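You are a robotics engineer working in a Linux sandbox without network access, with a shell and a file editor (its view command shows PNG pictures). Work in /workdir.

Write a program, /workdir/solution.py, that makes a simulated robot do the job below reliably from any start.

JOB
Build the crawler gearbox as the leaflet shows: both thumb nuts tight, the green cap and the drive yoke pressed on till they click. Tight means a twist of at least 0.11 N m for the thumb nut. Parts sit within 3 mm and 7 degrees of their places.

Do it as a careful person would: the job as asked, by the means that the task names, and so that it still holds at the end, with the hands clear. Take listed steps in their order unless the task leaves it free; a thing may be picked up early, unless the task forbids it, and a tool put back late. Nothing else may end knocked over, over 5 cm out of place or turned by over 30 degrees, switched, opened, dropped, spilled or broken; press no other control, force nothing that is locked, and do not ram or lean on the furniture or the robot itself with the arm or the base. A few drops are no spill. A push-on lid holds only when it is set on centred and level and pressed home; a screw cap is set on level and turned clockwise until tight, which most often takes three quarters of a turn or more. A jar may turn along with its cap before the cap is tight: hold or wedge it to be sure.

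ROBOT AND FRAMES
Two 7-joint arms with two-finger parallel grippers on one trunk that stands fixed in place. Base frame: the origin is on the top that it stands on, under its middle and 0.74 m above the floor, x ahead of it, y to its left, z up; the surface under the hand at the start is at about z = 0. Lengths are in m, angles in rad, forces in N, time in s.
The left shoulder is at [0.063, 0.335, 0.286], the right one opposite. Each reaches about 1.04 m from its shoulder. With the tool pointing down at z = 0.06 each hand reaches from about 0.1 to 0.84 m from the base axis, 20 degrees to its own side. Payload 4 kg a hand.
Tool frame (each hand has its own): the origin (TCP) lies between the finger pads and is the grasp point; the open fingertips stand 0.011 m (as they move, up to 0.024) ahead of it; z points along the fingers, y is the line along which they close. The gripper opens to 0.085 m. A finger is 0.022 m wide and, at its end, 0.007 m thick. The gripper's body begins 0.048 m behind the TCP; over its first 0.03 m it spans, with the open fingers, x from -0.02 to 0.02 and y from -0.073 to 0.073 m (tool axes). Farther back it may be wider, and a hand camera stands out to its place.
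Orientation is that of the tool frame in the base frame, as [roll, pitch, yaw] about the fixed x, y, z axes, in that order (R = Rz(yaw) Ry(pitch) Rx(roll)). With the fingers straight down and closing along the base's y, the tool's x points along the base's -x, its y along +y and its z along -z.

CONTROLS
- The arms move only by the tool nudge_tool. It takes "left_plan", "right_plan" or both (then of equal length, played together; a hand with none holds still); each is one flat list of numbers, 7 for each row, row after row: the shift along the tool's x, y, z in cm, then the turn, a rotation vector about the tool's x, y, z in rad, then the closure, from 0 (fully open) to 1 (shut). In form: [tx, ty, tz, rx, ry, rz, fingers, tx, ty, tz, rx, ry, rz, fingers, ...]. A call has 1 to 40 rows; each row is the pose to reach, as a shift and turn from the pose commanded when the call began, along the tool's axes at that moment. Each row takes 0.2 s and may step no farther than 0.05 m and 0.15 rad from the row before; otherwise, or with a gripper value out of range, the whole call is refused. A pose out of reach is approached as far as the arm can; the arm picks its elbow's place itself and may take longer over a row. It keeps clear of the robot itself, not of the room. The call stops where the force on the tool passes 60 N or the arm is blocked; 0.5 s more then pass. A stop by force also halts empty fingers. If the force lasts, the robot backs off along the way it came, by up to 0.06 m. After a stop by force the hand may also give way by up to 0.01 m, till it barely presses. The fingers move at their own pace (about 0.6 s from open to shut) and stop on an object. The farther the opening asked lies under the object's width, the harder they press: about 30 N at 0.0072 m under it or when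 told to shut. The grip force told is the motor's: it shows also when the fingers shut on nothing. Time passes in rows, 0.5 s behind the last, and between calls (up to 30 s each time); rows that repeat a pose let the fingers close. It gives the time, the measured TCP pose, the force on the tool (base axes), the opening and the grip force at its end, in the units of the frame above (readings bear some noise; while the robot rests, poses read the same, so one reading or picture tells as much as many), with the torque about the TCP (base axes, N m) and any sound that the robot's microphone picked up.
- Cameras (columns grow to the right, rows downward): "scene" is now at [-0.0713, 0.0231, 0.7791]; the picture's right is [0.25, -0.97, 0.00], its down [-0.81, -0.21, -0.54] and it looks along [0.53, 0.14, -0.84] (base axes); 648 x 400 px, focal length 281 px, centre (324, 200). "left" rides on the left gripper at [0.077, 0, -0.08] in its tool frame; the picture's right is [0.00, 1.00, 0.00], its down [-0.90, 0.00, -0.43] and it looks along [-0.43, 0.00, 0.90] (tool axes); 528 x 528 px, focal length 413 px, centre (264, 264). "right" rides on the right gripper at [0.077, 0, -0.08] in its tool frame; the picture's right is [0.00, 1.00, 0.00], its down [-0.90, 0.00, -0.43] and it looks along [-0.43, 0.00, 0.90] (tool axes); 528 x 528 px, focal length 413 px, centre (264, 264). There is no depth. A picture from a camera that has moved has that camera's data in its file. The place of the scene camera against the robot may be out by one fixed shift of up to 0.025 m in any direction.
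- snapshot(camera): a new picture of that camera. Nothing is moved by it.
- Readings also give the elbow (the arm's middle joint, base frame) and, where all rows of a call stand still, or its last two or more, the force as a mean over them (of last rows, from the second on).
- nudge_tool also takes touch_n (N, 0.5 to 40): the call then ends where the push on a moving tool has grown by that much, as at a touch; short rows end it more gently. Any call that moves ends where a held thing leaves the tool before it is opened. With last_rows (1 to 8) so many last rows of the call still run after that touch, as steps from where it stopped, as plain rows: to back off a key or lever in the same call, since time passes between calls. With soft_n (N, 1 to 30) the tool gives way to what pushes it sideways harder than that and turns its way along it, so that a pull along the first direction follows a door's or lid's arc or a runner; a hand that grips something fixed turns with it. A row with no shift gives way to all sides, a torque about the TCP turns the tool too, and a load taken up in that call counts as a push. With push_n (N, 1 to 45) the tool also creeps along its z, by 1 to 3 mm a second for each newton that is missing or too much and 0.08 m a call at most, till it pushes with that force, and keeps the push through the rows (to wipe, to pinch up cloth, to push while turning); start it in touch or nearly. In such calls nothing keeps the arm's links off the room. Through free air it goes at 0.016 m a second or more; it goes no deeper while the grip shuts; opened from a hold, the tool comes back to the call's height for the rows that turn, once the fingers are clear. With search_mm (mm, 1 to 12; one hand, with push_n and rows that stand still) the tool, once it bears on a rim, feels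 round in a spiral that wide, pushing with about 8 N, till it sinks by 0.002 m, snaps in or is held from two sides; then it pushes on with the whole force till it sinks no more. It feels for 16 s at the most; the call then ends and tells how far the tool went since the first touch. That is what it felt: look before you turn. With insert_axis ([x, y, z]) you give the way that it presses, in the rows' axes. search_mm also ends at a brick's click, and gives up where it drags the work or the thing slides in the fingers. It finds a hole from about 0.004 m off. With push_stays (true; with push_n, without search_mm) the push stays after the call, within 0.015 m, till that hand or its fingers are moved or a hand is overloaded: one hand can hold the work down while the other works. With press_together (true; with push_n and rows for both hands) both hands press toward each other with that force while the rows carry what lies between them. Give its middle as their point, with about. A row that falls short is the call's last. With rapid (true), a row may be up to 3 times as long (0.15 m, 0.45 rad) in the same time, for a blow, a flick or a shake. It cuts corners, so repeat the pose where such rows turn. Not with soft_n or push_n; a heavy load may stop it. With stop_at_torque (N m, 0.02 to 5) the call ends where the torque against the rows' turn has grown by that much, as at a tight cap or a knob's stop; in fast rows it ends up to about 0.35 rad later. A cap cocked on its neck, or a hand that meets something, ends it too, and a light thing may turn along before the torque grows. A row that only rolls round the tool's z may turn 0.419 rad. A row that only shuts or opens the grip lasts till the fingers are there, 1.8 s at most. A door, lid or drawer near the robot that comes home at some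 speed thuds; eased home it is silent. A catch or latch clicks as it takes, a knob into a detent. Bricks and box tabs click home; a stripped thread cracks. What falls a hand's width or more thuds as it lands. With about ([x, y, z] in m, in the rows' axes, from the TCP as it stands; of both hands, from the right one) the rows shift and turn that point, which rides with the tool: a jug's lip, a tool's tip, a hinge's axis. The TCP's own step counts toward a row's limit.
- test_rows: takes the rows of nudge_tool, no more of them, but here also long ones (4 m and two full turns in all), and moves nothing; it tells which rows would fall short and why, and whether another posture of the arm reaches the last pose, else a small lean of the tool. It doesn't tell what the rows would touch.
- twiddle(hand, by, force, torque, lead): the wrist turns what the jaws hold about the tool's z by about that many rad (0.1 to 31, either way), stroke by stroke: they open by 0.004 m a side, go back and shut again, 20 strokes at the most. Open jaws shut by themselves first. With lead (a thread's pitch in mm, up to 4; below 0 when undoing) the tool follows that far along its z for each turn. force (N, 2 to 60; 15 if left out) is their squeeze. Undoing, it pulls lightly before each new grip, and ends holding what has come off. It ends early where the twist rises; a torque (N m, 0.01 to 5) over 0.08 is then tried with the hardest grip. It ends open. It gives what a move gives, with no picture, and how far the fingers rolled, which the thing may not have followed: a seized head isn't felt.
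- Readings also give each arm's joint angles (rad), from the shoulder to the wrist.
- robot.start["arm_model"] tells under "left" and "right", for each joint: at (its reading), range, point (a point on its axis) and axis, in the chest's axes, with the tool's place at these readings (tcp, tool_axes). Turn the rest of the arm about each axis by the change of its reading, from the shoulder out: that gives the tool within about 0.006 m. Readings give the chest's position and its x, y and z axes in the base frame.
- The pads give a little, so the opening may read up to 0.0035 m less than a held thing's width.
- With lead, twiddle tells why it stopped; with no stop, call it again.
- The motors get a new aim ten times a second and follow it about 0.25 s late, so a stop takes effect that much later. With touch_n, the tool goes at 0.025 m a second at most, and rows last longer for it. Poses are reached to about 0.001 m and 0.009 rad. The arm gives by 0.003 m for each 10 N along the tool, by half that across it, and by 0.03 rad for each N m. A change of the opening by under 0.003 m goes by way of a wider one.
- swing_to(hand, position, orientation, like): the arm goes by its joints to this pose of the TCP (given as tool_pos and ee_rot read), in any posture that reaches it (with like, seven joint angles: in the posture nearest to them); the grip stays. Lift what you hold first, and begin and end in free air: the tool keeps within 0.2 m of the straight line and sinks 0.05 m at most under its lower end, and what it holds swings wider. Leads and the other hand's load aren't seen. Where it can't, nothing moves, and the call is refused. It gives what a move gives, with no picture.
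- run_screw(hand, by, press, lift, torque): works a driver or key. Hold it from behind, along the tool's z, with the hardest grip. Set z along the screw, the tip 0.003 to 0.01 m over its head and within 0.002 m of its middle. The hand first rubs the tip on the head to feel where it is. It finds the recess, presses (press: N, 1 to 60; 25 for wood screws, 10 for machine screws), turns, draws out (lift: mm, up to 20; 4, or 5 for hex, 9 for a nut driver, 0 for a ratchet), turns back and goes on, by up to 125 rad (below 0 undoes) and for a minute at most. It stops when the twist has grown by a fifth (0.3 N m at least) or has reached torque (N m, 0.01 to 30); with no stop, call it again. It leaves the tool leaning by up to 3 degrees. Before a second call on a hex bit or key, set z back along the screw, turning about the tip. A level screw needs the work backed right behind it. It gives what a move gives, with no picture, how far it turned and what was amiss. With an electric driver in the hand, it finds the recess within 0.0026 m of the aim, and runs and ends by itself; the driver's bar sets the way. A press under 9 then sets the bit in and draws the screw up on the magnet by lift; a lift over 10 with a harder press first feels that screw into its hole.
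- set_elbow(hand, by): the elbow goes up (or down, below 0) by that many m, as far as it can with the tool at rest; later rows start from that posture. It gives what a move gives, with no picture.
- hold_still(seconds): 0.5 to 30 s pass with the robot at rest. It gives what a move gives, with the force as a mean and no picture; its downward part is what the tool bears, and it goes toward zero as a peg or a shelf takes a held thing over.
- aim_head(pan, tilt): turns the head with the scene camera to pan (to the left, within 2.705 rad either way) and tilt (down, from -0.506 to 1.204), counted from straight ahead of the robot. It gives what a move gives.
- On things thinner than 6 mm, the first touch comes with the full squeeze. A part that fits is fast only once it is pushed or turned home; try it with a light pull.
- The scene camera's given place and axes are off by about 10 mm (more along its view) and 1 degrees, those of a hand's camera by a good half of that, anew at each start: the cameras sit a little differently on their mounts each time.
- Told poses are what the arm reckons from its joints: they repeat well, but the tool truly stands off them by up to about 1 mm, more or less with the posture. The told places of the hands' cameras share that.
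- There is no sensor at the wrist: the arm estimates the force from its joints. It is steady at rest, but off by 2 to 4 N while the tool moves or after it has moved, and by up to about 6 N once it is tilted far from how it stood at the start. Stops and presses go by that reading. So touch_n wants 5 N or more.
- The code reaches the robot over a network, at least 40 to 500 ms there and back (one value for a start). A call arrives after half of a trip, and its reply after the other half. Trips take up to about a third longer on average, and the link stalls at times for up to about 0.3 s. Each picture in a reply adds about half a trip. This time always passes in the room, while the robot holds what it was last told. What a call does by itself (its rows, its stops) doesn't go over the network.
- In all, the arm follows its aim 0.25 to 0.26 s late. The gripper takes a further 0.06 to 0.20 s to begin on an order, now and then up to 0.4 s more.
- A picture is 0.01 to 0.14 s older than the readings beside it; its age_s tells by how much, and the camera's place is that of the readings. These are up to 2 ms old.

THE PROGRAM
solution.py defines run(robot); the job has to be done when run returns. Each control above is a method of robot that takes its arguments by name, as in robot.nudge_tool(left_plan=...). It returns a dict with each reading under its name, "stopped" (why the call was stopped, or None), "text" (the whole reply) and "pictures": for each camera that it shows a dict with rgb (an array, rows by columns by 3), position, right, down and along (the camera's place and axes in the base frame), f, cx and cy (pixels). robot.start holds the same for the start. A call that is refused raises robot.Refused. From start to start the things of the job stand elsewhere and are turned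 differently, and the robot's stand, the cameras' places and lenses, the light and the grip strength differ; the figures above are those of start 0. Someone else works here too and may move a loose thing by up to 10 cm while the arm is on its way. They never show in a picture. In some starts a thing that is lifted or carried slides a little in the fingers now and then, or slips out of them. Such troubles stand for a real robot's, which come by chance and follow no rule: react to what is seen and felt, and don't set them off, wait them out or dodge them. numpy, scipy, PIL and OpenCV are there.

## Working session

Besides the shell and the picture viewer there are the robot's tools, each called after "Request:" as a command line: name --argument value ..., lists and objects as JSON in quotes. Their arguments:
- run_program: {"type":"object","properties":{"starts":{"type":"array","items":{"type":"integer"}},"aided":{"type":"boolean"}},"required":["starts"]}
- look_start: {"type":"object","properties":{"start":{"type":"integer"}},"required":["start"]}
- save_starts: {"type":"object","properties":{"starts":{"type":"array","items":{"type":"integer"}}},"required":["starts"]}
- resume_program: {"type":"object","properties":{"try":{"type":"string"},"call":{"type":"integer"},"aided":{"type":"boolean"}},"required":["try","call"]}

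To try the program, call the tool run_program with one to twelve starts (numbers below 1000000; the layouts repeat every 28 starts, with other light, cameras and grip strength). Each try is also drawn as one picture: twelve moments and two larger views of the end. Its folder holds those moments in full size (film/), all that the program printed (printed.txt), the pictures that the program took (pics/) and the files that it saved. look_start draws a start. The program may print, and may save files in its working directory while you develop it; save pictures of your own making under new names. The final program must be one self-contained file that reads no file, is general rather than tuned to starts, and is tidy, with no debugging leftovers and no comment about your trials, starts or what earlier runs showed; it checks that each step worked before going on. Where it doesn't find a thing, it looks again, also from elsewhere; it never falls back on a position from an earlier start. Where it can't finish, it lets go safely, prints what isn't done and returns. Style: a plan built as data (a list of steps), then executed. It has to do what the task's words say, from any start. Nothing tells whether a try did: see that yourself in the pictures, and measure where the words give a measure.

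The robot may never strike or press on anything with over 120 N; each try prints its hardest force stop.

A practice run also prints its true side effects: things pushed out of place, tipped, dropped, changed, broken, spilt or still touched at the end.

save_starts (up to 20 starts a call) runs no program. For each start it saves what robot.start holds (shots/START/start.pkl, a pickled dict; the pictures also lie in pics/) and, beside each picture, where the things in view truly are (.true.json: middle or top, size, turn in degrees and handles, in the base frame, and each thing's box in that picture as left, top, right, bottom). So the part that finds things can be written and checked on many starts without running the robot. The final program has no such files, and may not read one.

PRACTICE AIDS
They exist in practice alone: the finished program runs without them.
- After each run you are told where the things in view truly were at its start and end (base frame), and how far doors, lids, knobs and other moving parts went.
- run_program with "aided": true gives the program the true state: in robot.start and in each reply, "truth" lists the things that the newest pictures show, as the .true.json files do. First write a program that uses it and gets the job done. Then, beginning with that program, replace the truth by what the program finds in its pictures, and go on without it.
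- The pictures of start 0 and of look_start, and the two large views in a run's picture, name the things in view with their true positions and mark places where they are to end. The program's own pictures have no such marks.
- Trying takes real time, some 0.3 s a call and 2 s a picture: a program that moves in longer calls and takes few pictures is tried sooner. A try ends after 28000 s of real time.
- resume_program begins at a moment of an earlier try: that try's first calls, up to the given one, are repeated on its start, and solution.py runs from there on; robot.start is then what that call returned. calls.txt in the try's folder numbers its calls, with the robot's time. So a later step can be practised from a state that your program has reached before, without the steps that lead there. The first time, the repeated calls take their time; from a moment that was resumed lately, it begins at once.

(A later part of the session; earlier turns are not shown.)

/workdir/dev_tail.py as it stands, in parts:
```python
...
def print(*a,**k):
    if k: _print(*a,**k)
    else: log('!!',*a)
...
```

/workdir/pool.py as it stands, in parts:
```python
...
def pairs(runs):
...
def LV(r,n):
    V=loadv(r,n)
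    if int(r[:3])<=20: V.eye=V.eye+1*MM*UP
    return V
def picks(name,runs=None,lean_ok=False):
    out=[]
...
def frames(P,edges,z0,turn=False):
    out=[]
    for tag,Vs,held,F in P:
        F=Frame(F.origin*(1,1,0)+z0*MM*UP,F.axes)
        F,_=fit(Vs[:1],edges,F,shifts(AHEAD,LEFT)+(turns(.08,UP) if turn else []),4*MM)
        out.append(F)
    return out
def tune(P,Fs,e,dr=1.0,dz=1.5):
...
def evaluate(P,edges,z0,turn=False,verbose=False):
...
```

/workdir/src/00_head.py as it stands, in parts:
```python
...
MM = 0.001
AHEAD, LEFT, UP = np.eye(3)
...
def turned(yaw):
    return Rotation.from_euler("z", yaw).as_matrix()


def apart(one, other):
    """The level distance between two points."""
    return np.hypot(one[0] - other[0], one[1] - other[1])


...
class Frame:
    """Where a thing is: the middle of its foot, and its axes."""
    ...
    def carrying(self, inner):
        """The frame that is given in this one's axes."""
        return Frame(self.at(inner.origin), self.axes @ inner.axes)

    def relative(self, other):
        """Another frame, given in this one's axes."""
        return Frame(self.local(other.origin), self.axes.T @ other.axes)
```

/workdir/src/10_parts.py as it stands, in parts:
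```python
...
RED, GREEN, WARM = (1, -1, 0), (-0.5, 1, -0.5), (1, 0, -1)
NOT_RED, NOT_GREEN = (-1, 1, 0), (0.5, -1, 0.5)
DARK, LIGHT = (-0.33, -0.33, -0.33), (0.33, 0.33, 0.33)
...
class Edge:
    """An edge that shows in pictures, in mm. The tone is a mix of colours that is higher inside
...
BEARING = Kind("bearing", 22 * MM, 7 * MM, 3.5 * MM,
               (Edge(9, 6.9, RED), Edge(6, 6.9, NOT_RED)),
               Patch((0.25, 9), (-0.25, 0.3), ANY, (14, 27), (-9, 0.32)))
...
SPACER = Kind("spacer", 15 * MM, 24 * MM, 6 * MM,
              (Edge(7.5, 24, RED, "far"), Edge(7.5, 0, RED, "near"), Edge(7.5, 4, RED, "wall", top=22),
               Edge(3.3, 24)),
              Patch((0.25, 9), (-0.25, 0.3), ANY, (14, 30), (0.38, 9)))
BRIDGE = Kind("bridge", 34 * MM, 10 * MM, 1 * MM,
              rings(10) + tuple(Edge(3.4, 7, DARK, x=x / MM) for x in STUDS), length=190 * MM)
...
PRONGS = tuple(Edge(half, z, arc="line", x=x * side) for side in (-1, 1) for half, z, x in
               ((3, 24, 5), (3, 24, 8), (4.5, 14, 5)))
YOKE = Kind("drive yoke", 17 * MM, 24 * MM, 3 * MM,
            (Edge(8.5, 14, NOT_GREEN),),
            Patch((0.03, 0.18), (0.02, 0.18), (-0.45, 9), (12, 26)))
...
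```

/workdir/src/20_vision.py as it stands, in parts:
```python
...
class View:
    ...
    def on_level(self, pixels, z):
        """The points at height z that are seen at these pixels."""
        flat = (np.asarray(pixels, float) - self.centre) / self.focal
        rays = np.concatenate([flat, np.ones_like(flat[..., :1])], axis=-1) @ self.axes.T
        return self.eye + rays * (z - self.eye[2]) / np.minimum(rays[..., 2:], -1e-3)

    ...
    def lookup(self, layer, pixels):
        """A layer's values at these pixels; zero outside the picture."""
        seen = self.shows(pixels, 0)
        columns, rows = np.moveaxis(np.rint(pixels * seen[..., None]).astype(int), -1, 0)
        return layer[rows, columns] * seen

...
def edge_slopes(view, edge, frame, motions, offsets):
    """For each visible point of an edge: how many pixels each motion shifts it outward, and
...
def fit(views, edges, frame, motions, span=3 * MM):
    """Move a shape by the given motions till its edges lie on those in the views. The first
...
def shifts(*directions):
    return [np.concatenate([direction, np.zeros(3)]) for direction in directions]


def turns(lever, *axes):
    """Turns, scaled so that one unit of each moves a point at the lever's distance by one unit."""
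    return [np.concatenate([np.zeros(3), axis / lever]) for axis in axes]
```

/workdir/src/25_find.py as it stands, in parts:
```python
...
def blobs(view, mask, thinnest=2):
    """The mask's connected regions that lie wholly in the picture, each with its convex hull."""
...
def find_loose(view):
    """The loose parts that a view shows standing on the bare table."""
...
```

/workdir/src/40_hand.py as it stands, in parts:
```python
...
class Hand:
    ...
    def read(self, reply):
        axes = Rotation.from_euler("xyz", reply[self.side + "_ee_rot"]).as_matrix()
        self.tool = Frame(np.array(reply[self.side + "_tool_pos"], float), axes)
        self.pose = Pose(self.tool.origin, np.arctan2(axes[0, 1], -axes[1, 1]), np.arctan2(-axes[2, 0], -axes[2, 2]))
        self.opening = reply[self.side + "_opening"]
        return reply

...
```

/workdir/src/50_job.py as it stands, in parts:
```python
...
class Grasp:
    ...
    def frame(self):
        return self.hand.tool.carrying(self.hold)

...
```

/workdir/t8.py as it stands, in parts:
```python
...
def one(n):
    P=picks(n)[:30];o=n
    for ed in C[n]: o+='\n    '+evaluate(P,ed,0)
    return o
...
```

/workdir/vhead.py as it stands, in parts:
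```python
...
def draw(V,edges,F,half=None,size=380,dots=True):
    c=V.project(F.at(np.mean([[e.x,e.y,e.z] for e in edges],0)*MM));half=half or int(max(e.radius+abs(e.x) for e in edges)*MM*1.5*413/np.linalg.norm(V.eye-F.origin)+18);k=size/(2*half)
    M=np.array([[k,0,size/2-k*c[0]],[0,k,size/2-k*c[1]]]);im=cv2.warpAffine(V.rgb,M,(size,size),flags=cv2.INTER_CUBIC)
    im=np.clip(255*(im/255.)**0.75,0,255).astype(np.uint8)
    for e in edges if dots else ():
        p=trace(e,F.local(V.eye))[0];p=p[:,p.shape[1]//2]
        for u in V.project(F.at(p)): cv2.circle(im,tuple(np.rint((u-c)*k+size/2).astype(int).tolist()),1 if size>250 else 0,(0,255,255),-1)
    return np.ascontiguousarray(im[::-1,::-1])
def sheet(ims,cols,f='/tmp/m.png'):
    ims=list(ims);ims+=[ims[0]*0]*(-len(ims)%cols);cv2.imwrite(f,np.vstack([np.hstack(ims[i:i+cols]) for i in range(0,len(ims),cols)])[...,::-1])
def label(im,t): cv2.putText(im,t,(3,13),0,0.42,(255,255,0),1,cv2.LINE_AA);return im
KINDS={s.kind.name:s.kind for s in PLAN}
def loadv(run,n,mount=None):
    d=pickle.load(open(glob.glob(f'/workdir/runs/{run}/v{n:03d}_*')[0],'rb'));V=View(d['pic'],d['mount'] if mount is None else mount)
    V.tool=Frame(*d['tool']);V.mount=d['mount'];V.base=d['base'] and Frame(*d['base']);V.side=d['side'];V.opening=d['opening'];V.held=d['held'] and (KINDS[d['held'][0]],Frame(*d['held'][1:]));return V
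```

```bash
cd /workdir; cat > t9.py <<'E'
from pool import *
E=Edge
for name,L,tone in (('long shaft',66,None),('short shaft',45,DARK),('output shaft',56,WARM)):
    k=KINDS[name];P=picks(name)
    ed=[E(3,L,LIGHT),E(3.8,L-30,tone,'wall',top=L-2)]
    Fs=frames(P,ed,6)
    P0=[(a,b,[],d) for a,b,c,d in P];print(name)
    for e in (E(8,11.5,LIGHT,'near'),E(8,0,DARK,'near'),E(5,11.5,DARK,'near')):
        b,s=tune(P0,Fs,e,dz=2.5);print('    %.2f %.2f %s %s -> %.1f'%(b.radius,b.z,b.tone,b.arc,s))
    sock=[E(8,10,LIGHT,'near'),E(5,10,DARK,'near')]
    for top in ([E(3,L,None)],[E(3,L,LIGHT)],[E(3,L,LIGHT),E(4,L-1,tone,'far')],[E(3,L,None),E(4,L-1,tone,'far')]):
        ed=top+[E(3.8,12,tone,'wall',top=L-2)]
        print('  ',evaluate(P,ed,6))
    print('  s',evaluate(P,ed+sock,6))
    print('  f',evaluate(P,ed+[E(4,1,tone,'near')],6))
E
python3 t9.py
```

```text
long shaft
    7.88 11.35 (0.33, 0.33, 0.33) near -> 11.1
    8.19 0.77 (-0.33, -0.33, -0.33) near -> 6.3
    5.32 11.65 (-0.33, -0.33, -0.33) near -> 18.3
   z 0.19±0.29 max 0.7 share 0.79 min 0.43| hand bias [-0.15 -0.1 ] sd [0.63 0.31] drift sd [0.79 0.17] max 2.4 share 0.74 min 0.44
   z 0.32±0.45 max 1.0 share 0.73 min 0.38| hand bias [-0.15 -0.06] sd [1.28 0.34] drift sd [2.62 0.23] max 6.7 share 0.62 min 0.28
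   z -0.04±0.31 max 0.6 share 0.62 min 0.35| hand bias [ 0.36 -0.05] sd [0.99 0.37] drift sd [1.06 0.21] max 3.2 share 0.62 min 0.33
   z 0.14±0.18 max 0.3 share 0.68 min 0.39| hand bias [ 0.03 -0.09] sd [0.32 0.32] drift sd [0.37 0.15] max 0.8 share 0.69 min 0.40
  s z 0.22±0.25 max 0.6 share 0.67 min 0.27| hand bias [ 0.12 -0.18] sd [0.64 0.52] drift sd [0.72 0.61] max 2.1 share 0.55 min 0.30
  f z 0.29±0.23 max 0.5 share 0.64 min 0.41| hand bias [-0.07 -0.1 ] sd [0.34 0.31] drift sd [0.35 0.16] max 0.8 share 0.69 min 0.44
short shaft
    7.88 11.65 (0.33, 0.33, 0.33) near -> 8.5
    8.25 0.93 (-0.33, -0.33, -0.33) near -> 5.5
    5.32 11.96 (-0.33, -0.33, -0.33) near -> 19.7
   z 0.18±0.39 max 0.6 share 0.52 min 0.35| hand bias [-0.33 -0.14] sd [1.97 0.84] drift sd [2.87 1.3 ] max 5.1 share 0.55 min 0.34
   z -0.56±2.49 max 3.7 share 0.57 min 0.24| hand bias [ 0.13 -0.52] sd [2.6 1.2] drift sd [3.77 1.69] max 8.1 share 0.33 min 0.16
   z -0.21±0.36 max 0.9 share 0.63 min 0.26| hand bias [-0.7  -0.12] sd [1.16 1.07] drift sd [1.76 1.77] max 4.7 share 0.38 min 0.17
   z -0.03±0.36 max 0.6 share 0.62 min 0.37| hand bias [-0.2  -0.02] sd [0.99 0.82] drift sd [1.88 1.28] max 4.8 share 0.54 min 0.31
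  s z 0.34±0.23 max 0.6 share 0.68 min 0.66| hand bias [-0.13  0.07] sd [0.62 0.47] drift sd [1.14 0.65] max 3.0 share 0.46 min 0.34
  f z 0.11±0.35 max 0.5 share 0.54 min 0.37| hand bias [-0.19  0.2 ] sd [0.62 0.46] drift sd [1.17 0.93] max 3.1 share 0.53 min 0.28
output shaft
    7.88 11.35 (0.33, 0.33, 0.33) near -> 12.8
    8.25 0.78 (-0.33, -0.33, -0.33) near -> 7.3
    5.38 11.97 (-0.33, -0.33, -0.33) near -> 23.7
   z 0.20±0.25 max 0.6 share 0.82 min 0.77| hand bias [-0.05  0.05] sd [0.31 0.43] drift sd [0.31 0.33] max 0.8 share 0.76 min 0.59
   z -1.27±1.97 max 4.5 share 0.78 min 0.65| hand bias [0.12 0.06] sd [0.34 0.42] drift sd [0.32 0.33] max 0.8 share 0.64 min 0.43
   z -0.28±0.48 max 1.2 share 0.69 min 0.53| hand bias [0.09 0.06] sd [0.33 0.43] drift sd [0.32 0.33] max 0.8 share 0.58 min 0.35
   z 0.08±0.25 max 0.5 share 0.73 min 0.64| hand bias [-0.    0.04] sd [0.3  0.44] drift sd [0.3  0.33] max 0.8 share 0.65 min 0.47
  s z 0.18±0.25 max 0.6 share 0.74 min 0.69| hand bias [-0.01  0.04] sd [0.34 0.43] drift sd [0.34 0.35] max 0.8 share 0.52 min 0.38
  f z 0.05±0.27 max 0.5 share 0.66 min 0.59| hand bias [0.01 0.04] sd [0.3  0.44] drift sd [0.31 0.33] max 0.8 share 0.62 min 0.47
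```

```bash
cd /workdir; cat > t9.py <<'E'
from pool import *
E=Edge
P=picks('bridge');Fs=frames(P,BRIDGE.edges,11,True)
for e in (E(14,10,x=-7.5),E(11.65,10,x=-7.5),E(14,10,x=37.5),E(11.65,10,x=37.5),E(3.4,6,DARK,x=82.5),E(3.4,6,DARK,x=-82.5),E(7,6,DARK,x=-7.5),E(14,6,None,'near',x=-7.5)):
    b,s=tune(P,Fs,e,dz=2);print('    %.2f %.2f %s %s x%.1f -> %.1f'%(b.radius,b.z,b.tone,b.arc,b.x,s))
print(evaluate(P,BRIDGE.edges,11,True))
ims=[]
for tag,Vs,held,F in picks('drive yoke'):
    F=Frame(F.origin*(1,1,0),F.axes);h=held[0].tool.relative(F)
    for V in Vs+held:
        G=V.tool.carrying(h) if V.held else F
        ims.append(label(draw(V,YOKE.edges+PRONGS,G,half=int(0.02*413/np.linalg.norm(V.eye-G.origin)),size=300),tag))
sheet(ims,5)
E
python3 t9.py
```

```text
    14.06 9.88 None all x-7.5 -> 8.2
    11.65 8.50 None all x-7.5 -> 7.9
    14.12 9.75 None all x37.5 -> 8.7
    11.97 10.00 None all x37.5 -> 8.5
    3.46 5.88 (-0.33, -0.33, -0.33) all x82.5 -> 17.4
    3.34 6.12 (-0.33, -0.33, -0.33) all x-82.5 -> 30.0
    6.06 4.88 (-0.33, -0.33, -0.33) all x-7.5 -> 3.4
    13.56 4.88 None near x-7.5 -> 5.8
z -0.67±0.12 max 0.8 share 0.68 min 0.64| hand bias [-0.03 -0.01] sd [0.33 0.26] drift sd [0.26 0.2 ] max 0.5 share 0.49 min 0.34
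```

View /tmp/m.png

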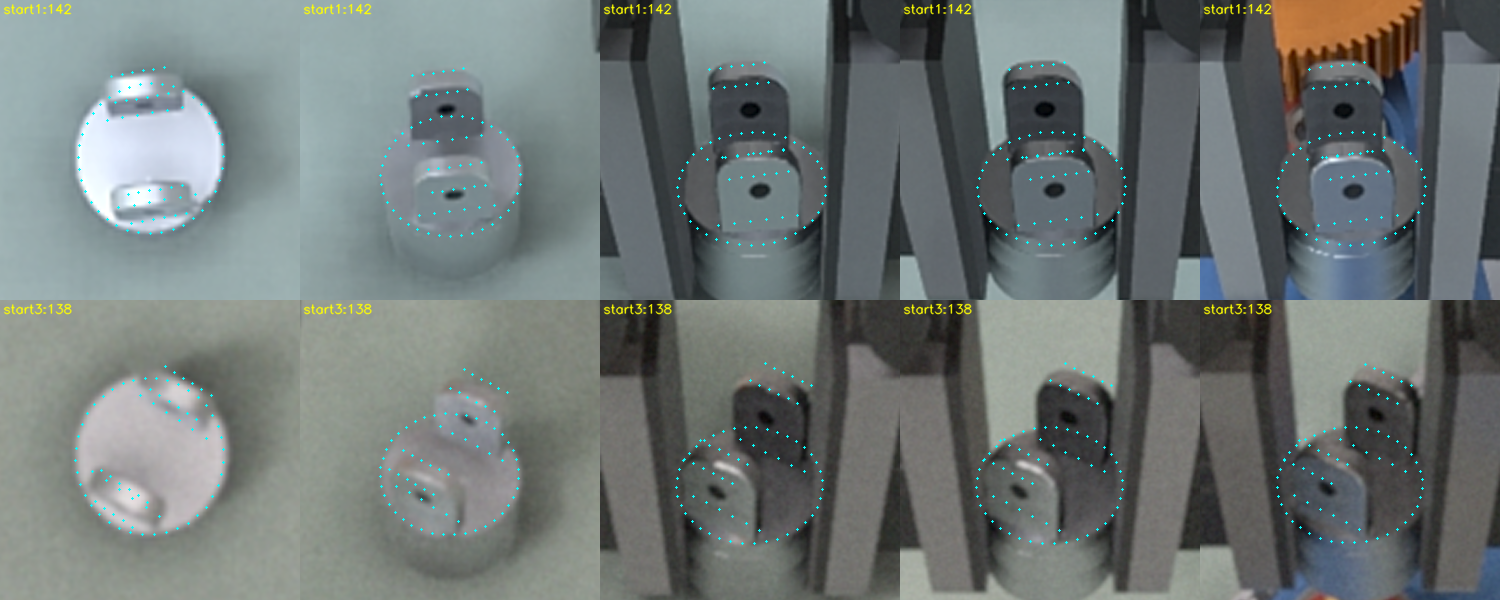

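```bash
cd /workdir; cat > t9.py <<'E'
from pool import *
E=Edge
def model(xi=5,xo=7.5,w=4.5,zt=25,zr=14,r=8.5):
    return [E(r,zr,NOT_GREEN),E(r,zr,None)]+[E(0,zr+1,None,'wall',top=zt-3,x=x*s,y=w*t) for s in(-1,1) for t in (-1,1) for x in(xi,xo)]+[E(w-2,zt,arc='line',x=x*s) for s in(-1,1) for x in(xi,xo)]
P=picks('drive yoke');items=[]
for tag,Vs,held,F in P:
    F=Frame(F.origin*(1,1,0),F.axes);F,_=fit(Vs[:1],[E(8.5,14,NOT_GREEN)],F,shifts(AHEAD,LEFT),1*MM);h=held[0].tool.relative(F);h=Frame(h.origin*(1,0,1),h.axes)
    items.append([(V,V.tool.carrying(h) if V.held else F) for V in Vs+held])
def sc(ed,yaws): return np.mean(np.concatenate([np.sqrt(edge_slopes(V,e,Frame(F.origin,F.axes@turned(y)),shifts(UP),np.zeros(1))[1].clip(0))[:,0] for it,y in zip(items,yaws) for V,F in it for e in ed]))**2
p=dict(xi=5,xo=7.5,w=4.5,zt=25,zr=14,r=8.5);yaws=[0,0]
for it in range(3):
    for i in range(2): yaws[i]=max(np.radians(np.arange(-14,14.1,1)),key=lambda y:sc(model(**p),yaws[:i]+[y]+yaws[i+1:]))
    for k in p: p[k]=max(p[k]+np.arange(-1,1.1,.2),key=lambda v:sc(model(**{**p,k:v}),yaws))
    print({k:round(float(v),2) for k,v in p.items()},np.degrees(yaws),sc(model(**p),yaws))
ims=[label(draw(V,model(**p),Frame(F.origin,F.axes@turned(y)),half=int(0.02*413/np.linalg.norm(V.eye-F.origin)),size=300),'') for it,y in zip(items,yaws) for V,F in it[:4]]
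sheet(ims,4)
E
python3 t9.py
```

```text
{'xi': 5.2, 'xo': 6.5, 'w': 4.5, 'zt': 24.6, 'zr': 14.4, 'r': 8.5} [-4.  4.] 7.74863
{'xi': 5.4, 'xo': 5.5, 'w': 4.5, 'zt': 24.0, 'zr': 14.6, 'r': 8.5} [-4.  5.] 8.560552
{'xi': 5.4, 'xo': 5.5, 'w': 4.5, 'zt': 24.0, 'zr': 14.6, 'r': 8.5} [-4.  5.] 8.560552
```

```bash
cd /workdir; cat >> t9.py <<'E'
ims=[]
for it,y in zip(items,yaws):
    for V,F in it[:4]:
        F=Frame(F.origin,F.axes@turned(y));p.update(xo=7.6)
        ims.append(label(draw(V,model(**p)[1:],F,half=int(0.016*413/np.linalg.norm(V.eye-F.origin)),size=380),''))
sheet(ims,4)
E
python3 t9.py >/dev/null
```

```text
(no output)
```

View /tmp/m.png

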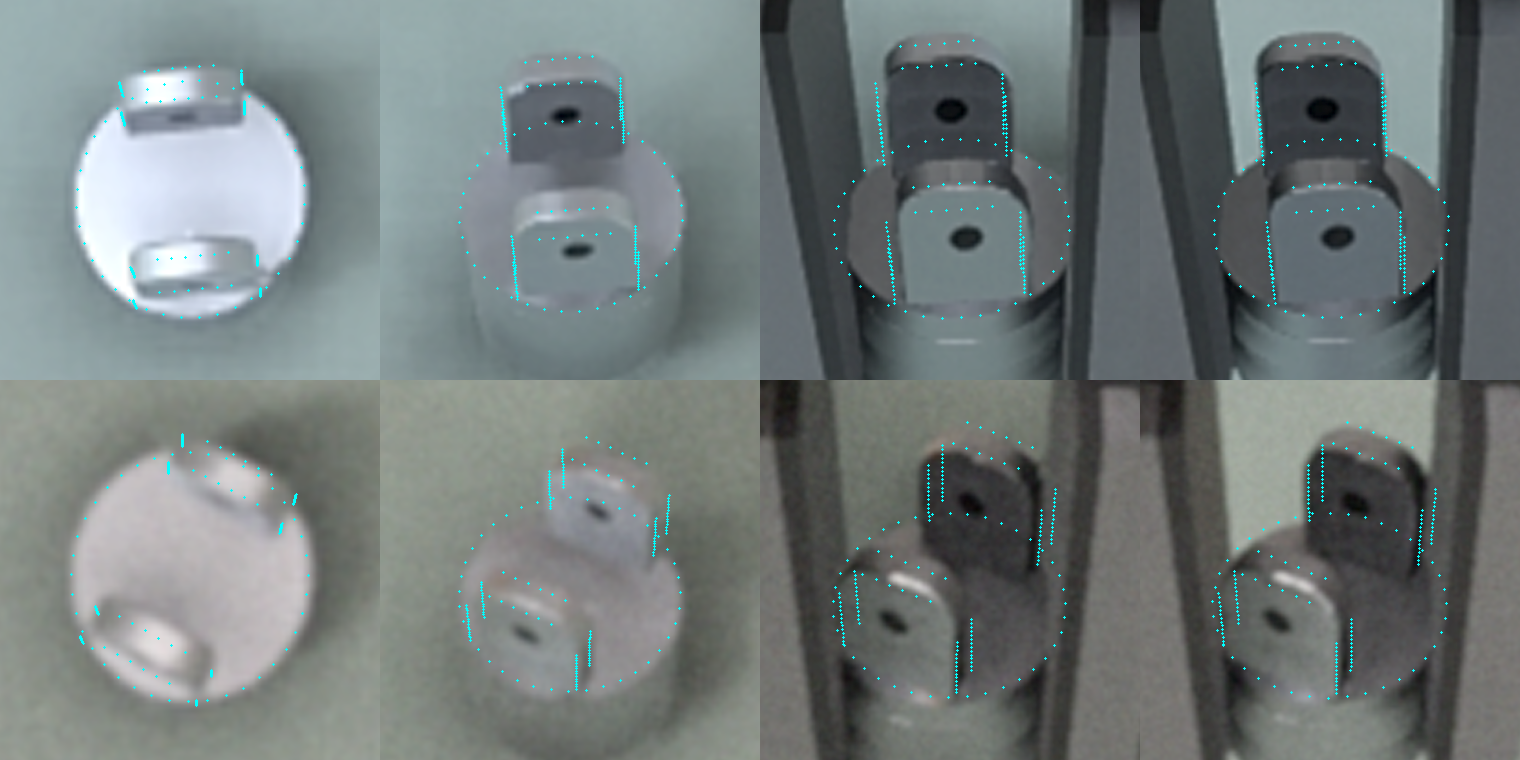

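```bash
cd /workdir; python3 - <<'E'
import re
s=open('pool.py').read()
s=s.replace('''    return V
def picks''','''    c=camtool(r,V.side);V.tool=Frame(V.told_eye,V.told_axes).carrying(c)
    return V
@functools.cache
def camtool(r,side):
    fs=[]
    for f in sorted(glob.glob(f'runs/{r}/v*.pkl'))[:40]:
        V=loadv(r,int(f.split('/')[-1][1:4]))
        if V.side==side: fs.append(Frame(V.told_eye,V.told_axes).relative(V.tool))
    return Frame(np.median([f.origin for f in fs],0),Rotation.from_matrix([f.axes for f in fs]).mean().as_matrix())
def picks''')
open('pool.py','w').write(s)
s=open('t9.py').read()
s=s[:s.index('ims=[label')]
s=s.replace("def model(xi=5,xo=7.5,w=4.5,zt=25,zr=14,r=8.5):","def model(xi=5,w=4.5,zt=25,zr=14,r=8.5):\n    xo=xi+2.5").replace("xi=5,xo=7.5,w","xi=4.5,w")
s+='''
for ed in (model(**p),model(**p)[1:],model(**p)[:10],model(**p)[:1]+model(**p)[2:]):
    print(evaluate(P,ed,0,True))
    for it in items: print([round(np.degrees(fit([V],ed,F,shifts(AHEAD,LEFT)+turns(0.008,UP),1*MM)[0].yaw-F.yaw),1) for V,F in it])
'''
open('t9.py','w').write(s)
E
python3 t9.py; sed -i 's/picks(n)\[:30\]/picks(n)[:16]/' t8.py; python3 t8.py | cut -c1-170
```

```text
{'xi': 4.9, 'w': 4.5, 'zt': 24.8, 'zr': 14.6, 'r': 8.5} [-5.  5.] 8.487582
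{'xi': 5.1, 'w': 4.5, 'zt': 24.6, 'zr': 14.6, 'r': 8.5} [-5.  6.] 8.646339
{'xi': 5.1, 'w': 4.5, 'zt': 24.6, 'zr': 14.6, 'r': 8.5} [-5.  7.] 8.679737
z -0.28±0.59 max 0.9 share 0.69 min 0.62| hand bias [-0.39 -0.14] sd [1.07 0.05] drift sd [2.17 0.07] max 3.0 share 0.50 min 0.43
[np.float64(-4.7), np.float64(-4.0), np.float64(-2.8), np.float64(-3.2), np.float64(-3.2)]
[np.float64(2.6), np.float64(1.7), np.float64(1.7), np.float64(1.2), np.float64(1.8)]
z -0.22±0.51 max 0.7 share 0.71 min 0.64| hand bias [-0.42 -0.14] sd [1.06 0.06] drift sd [2.15 0.08] max 3.0 share 0.56 min 0.47
[np.float64(-4.7), np.float64(-3.8), np.float64(-2.8), np.float64(-3.2), np.float64(-3.2)]
[np.float64(2.7), np.float64(1.7), np.float64(1.7), np.float64(1.2), np.float64(1.9)]
z -0.53±0.96 max 1.5 share 0.70 min 0.63| hand bias [-1.62 -0.13] sd [1.12 0.05] drift sd [1.22 0.02] max 2.4 share 0.53 min 0.46
[np.float64(-4.7), np.float64(-4.1), np.float64(-2.8), np.float64(-3.1), np.float64(-2.7)]
[np.float64(2.6), np.float64(1.7), np.float64(1.7), np.float64(1.3), np.float64(1.8)]
z 0.14±0.28 max 0.4 share 0.69 min 0.61| hand bias [-2.37 -0.13] sd [0.93 0.07] drift sd [0.23 0.07] max 0.3 share 0.52 min 0.46
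[np.float64(-4.6), np.float64(-3.9), np.float64(-2.8), np.float64(-3.2), np.float64(-2.9)]
[np.float64(2.5), np.float64(1.7), np.float64(1.7), np.float64(0.7), np.float64(1.9)]
bearing
    z -0.10±0.35 max 0.5 share 0.99 min 0.93| hand bias [ 0.02 -0.06] sd [0.26 0.19] drift sd [0.19 0.02] max 1.0 share 0.99 min 0.96
    z 0.03±0.32 max 0.6 share 0.98 min 0.77| hand bias [-0.04 -0.07] sd [0.26 0.19] drift sd [0.19 0.01] max 1.0 share 0.94 min 0.64
small gear
    z 0.14±0.40 max 0.6 share 0.84 min 0.73| hand bias [0.03 0.01] sd [0.14 0.17] drift sd [0.1  0.05] max 0.2 share 0.58 min 0.44
    z 0.07±0.47 max 0.9 share 0.83 min 0.70| hand bias [0.07 0.01] sd [0.17 0.18] drift sd [0.12 0.07] max 0.2 share 0.56 min 0.38
    z 0.43±0.40 max 1.0 share 0.86 min 0.74| hand bias [-0.08  0.06] sd [0.21 0.21] drift sd [0.11 0.18] max 0.4 share 0.57 min 0.38
idler gear
    z -0.23±0.19 max 0.5 share 0.92 min 0.82| hand bias [0.15 0.03] sd [0.16 0.29] drift sd [0.02 0.06] max 0.1 share 0.71 min 0.57
    z -0.39±0.20 max 0.7 share 0.91 min 0.76| hand bias [ 0.18 -0.03] sd [0.15 0.25] drift sd [0.05 0.07] max 0.1 share 0.70 min 0.55
large gear
    z 0.51±0.36 max 0.9 share 0.56 min 0.49| hand bias [-0.24 -0.06] sd [0.45 0.15] drift sd [0.06 0.04] max 0.1 share 0.59 min 0.51
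    z 0.52±0.32 max 0.9 share 0.62 min 0.56| hand bias [-0.3  -0.06] sd [0.43 0.21] drift sd [0.05 0.09] max 0.2 share 0.58 min 0.45
    z 0.17±0.20 max 0.5 share 0.55 min 0.48| hand bias [-0.2  -0.07] sd [0.44 0.14] drift sd [0.07 0.19] max 0.5 share 0.53 min 0.42
spacer
    z 0.25±0.49 max 1.0 share 0.80 min 0.72| hand bias [-0.18 -0.08] sd [0.31 0.32] drift sd [0.06 0.25] max 0.8 share 0.47 min 0.34
thumb nut
    z 0.05±0.10 max 0.2 share 0.93 min 0.89| hand bias [ 0.12 -0.24] sd [0.24 0.12] drift sd [0.02 0.02] max 0.0 share 0.84 min 0.76
    z 0.08±0.11 max 0.2 share 0.97 min 0.95| hand bias [ 0.11 -0.24] sd [0.24 0.13] drift sd [0.03 0.01] max 0.0 share 0.96 min 0.91
spur gear
    z 0.10±0.37 max 0.5 share 0.88 min 0.85| hand bias [-0.16 -0.14] sd [0.28 0.06] drift sd [0.06 0.04] max 0.1 share 0.75 min 0.68
```

```bash
cd /workdir; python3 - <<'E'
s=open('t9.py').read()
s=s[:s.index('p=dict')]+'''
yaws=np.radians([-3.2,1.7])
def scan2(f,A,B):
    M=np.array([[sc(f(a,b),yaws) for b in B] for a in A]);pk=(M==ndimage.maximum_filter(M,5))
    print('; '.join('%.2f %.2f (%.1f)'%(A[i],B[j],M[i,j]) for i,j in sorted(zip(*np.nonzero(pk)),key=lambda ij:-M[ij])[:4]))
scan2(lambda x,z:[E(2,z,arc='line',x=x*s) for s in(-1,1)],np.arange(3,8.6,.25),np.arange(23,28,.33))
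scan2(lambda x,z:[E(4,z,arc='line',x=x*s) for s in(-1,1)],np.arange(3,8.6,.33),np.arange(12,17,.33))
scan2(lambda x,w:[E(0,16,None,'wall',top=22,x=x*s,y=w*t) for s in(-1,1) for t in (-1,1)],np.arange(3,8.6,.33),np.arange(3.9,5.2,.2))
for arc in('near','far'): scan2(lambda r,z:[E(r,z,None,arc)],np.arange(7.5,9.6,.2),np.arange(12,17,.33))
scan2(lambda r,z:[E(r,z,None,'near')],np.arange(7.5,9.6,.2),np.arange(-2,3,.33))
'''
open('t10.py','w').write(s)
E
python3 t10.py
```

```text
7.00 25.31 (12.7); 4.75 25.31 (12.2); 5.50 23.33 (8.5); 7.75 23.00 (7.8)
5.31 12.33 (6.2); 6.96 13.98 (5.7); 3.99 16.95 (5.3); 8.28 15.96 (5.0)
4.98 4.50 (11.4)
8.50 14.64 (9.9); 8.30 12.00 (8.3)
8.70 13.98 (8.4); 8.90 12.33 (7.8); 8.50 16.62 (7.3)
8.10 0.97 (9.3); 7.50 2.95 (4.1)
```

```bash
cd /workdir; grep -h "^survey" runs/020_start[1-5]/log.txt | cut -c1-200| sort | uniq | head; cat > t11.py <<'E'
from pool import *
ims=[]
for r in ('020_start2','020_start5','020_start3','020_start4'):
    S=[]
    for n in (1,2,3,4,13,14,15,16):
        V=LV(r,n);V=loadv(r,n,LV(r,12 if n<13 else 24).mount);red,blue,light=V.tones
        for p in find_loose(V):
            if p.kind in(BEARING,SPACER): S.append((n,V,p))
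    for n,V,p in S:
        same=[q.kind for m,W,q in S if apart(q.frame.origin,p.frame.origin)<.014]
        if same.count(p.kind)<len(same) and (p.kind is SPACER or len(ims)%2):
            s=V.eye-p.frame.origin;ims.append(label(draw(V,[Edge(5,8)],p.frame,half=25,size=160,dots=False),f'{r[-1]}:{n} {p.kind.name[:3]} {s[2]/np.linalg.norm(s):.2f}'))
sheet(ims,8)
E
python3 t11.py
```

```text
survey 1 {'bearing': [], 'long shaft': [], 'short shaft': [], 'output shaft': [], 'small gear': [], 'idler gear': [], 'large gear': [], 'spacer': [], 'bridge': [], 'thumb nut': [], 'spur gear': [], 'd
survey 20 {'bearing': [[126, 132], [265, 57], [159, -66]], 'spacer': [[296, 182], [390, 55], [269, -367], [185, 287], [70, 10]]}
survey 20 {'bearing': [[186, 145], [112, 135], [102, 69], [444, 304]], 'spacer': [[459, 62], [181, 233], [307, 313], [374, 346]]}
survey 20 {'bearing': [[255, 140], [149, 75], [378, -101], [62, 145], [134, 25]], 'spacer': [[106, -92], [348, 252], [47, -71]]}
survey 20 {'bearing': [[310, 170], [142, 11], [73, -55]], 'spacer': [[199, 224], [381, 193], [280, -103], [228, 272], [337, 309]]}
survey 20 {}
survey 6 {'bearing': [], 'long shaft': [], 'short shaft': [], 'output shaft': [], 'small gear': [], 'idler gear': [], 'large gear': [], 'spacer': [[185, 286]], 'bridge': []}
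survey 6 {'bearing': [], 'long shaft': [], 'short shaft': [], 'output shaft': [], 'small gear': [], 'idler gear': [], 'large gear': [], 'spacer': [[185, 287]], 'bridge': []}
survey 6 {'bearing': [], 'long shaft': [], 'short shaft': [], 'output shaft': [], 'small gear': [], 'idler gear': [], 'large gear': [], 'spacer': [[347, 252]], 'bridge': []}
survey 6 {'bearing': [], 'long shaft': [], 'short shaft': [], 'output shaft': [], 'small gear': [], 'idler gear': [], 'large gear': [], 'spacer': [[348, 252]], 'bridge': []}
```

View /tmp/m.png

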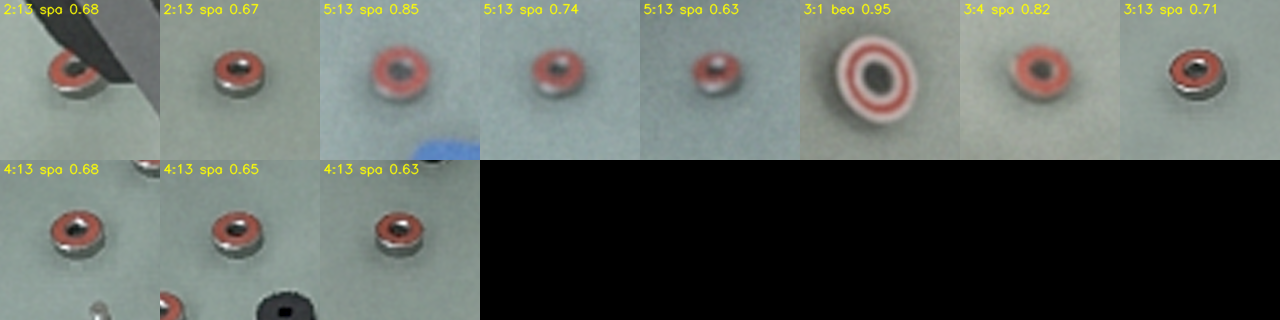

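```bash
cd /workdir; cat > t11.py <<'E'
from pool import *
rows=[]
for r in ['016_start0']+[f'020_start{i}' for i in range(1,6)]:
    T=[(k,o) for k,_,n,o,y,l in pairs([r]+(['017_start0'] if r[2]=='6' else [])) if k in('bearing','spacer')]
    for n in list(range(1,25)):
        V=loadv(r,n,LV(r,12 if n<13 else 24).mount);red,blue,light=V.tones
        for region,hull in blobs(V,(np.abs(red)>0.22)|(blue<-.3)):
            m=cv2.moments(hull)
            if m['m00']<20: continue
            px=np.array([m['m10'],m['m01']])/m['m00'];X=V.on_level(px,.01)
            k=[k for k,o in T if apart(o,X)<.012]
            if not k or np.median(red[region])<.25: continue
            s=V.eye-X;mid=V.lookup(red,px+np.linspace(0.1,0.6,6)[:,None,None]*(hull-px)).mean();ring=V.lookup(red,px+np.linspace(0.6,0.8,3)[:,None,None]*(hull-px)).mean()
            rows.append((k[0]=='spacer',s[2]/np.linalg.norm(s),np.median(red[region]),np.percentile(red[region],90),mid,mid/ring,np.median(light[region]),np.median(blue[region])))
R=np.array(rows)
for sp in(0,1):
    for lo,hi in((.55,.8),(.8,.95),(.95,1.1)):
        X=R[(R[:,0]==sp)&(R[:,1]>lo)&(R[:,1]<=hi)][:,2:];print(sp,lo,len(X),X.min(0),X.max(0))
E
python3 t11.py
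```

```text
0 0.55 119 [ 0.28  0.34  0.03  0.08 -0.85 -0.1 ] [0.77 1.05 0.98 1.4  0.1  0.06]
0 0.8 134 [ 0.26  0.31  0.03  0.06 -0.69 -0.12] [0.83 1.09 0.41 0.66 0.24 0.07]
0 0.95 37 [ 0.25  0.27  0.05  0.1  -0.55 -0.07] [0.74 1.02 0.2  0.46 0.09 0.05]
1 0.55 28 [ 0.26  0.35  0.26  0.82 -1.45 -0.81] [ 1.13  1.35  1.24  1.3  -0.59  0.02]
1 0.8 24 [ 0.29  0.33  0.3   0.96 -1.27 -0.84] [ 0.98  1.45  1.34  1.42 -0.07  0.07]
1 0.95 6 [ 0.32  0.35  0.22  0.67 -0.95 -0.76] [ 0.93  1.24  1.2   1.26 -0.09  0.04]
```

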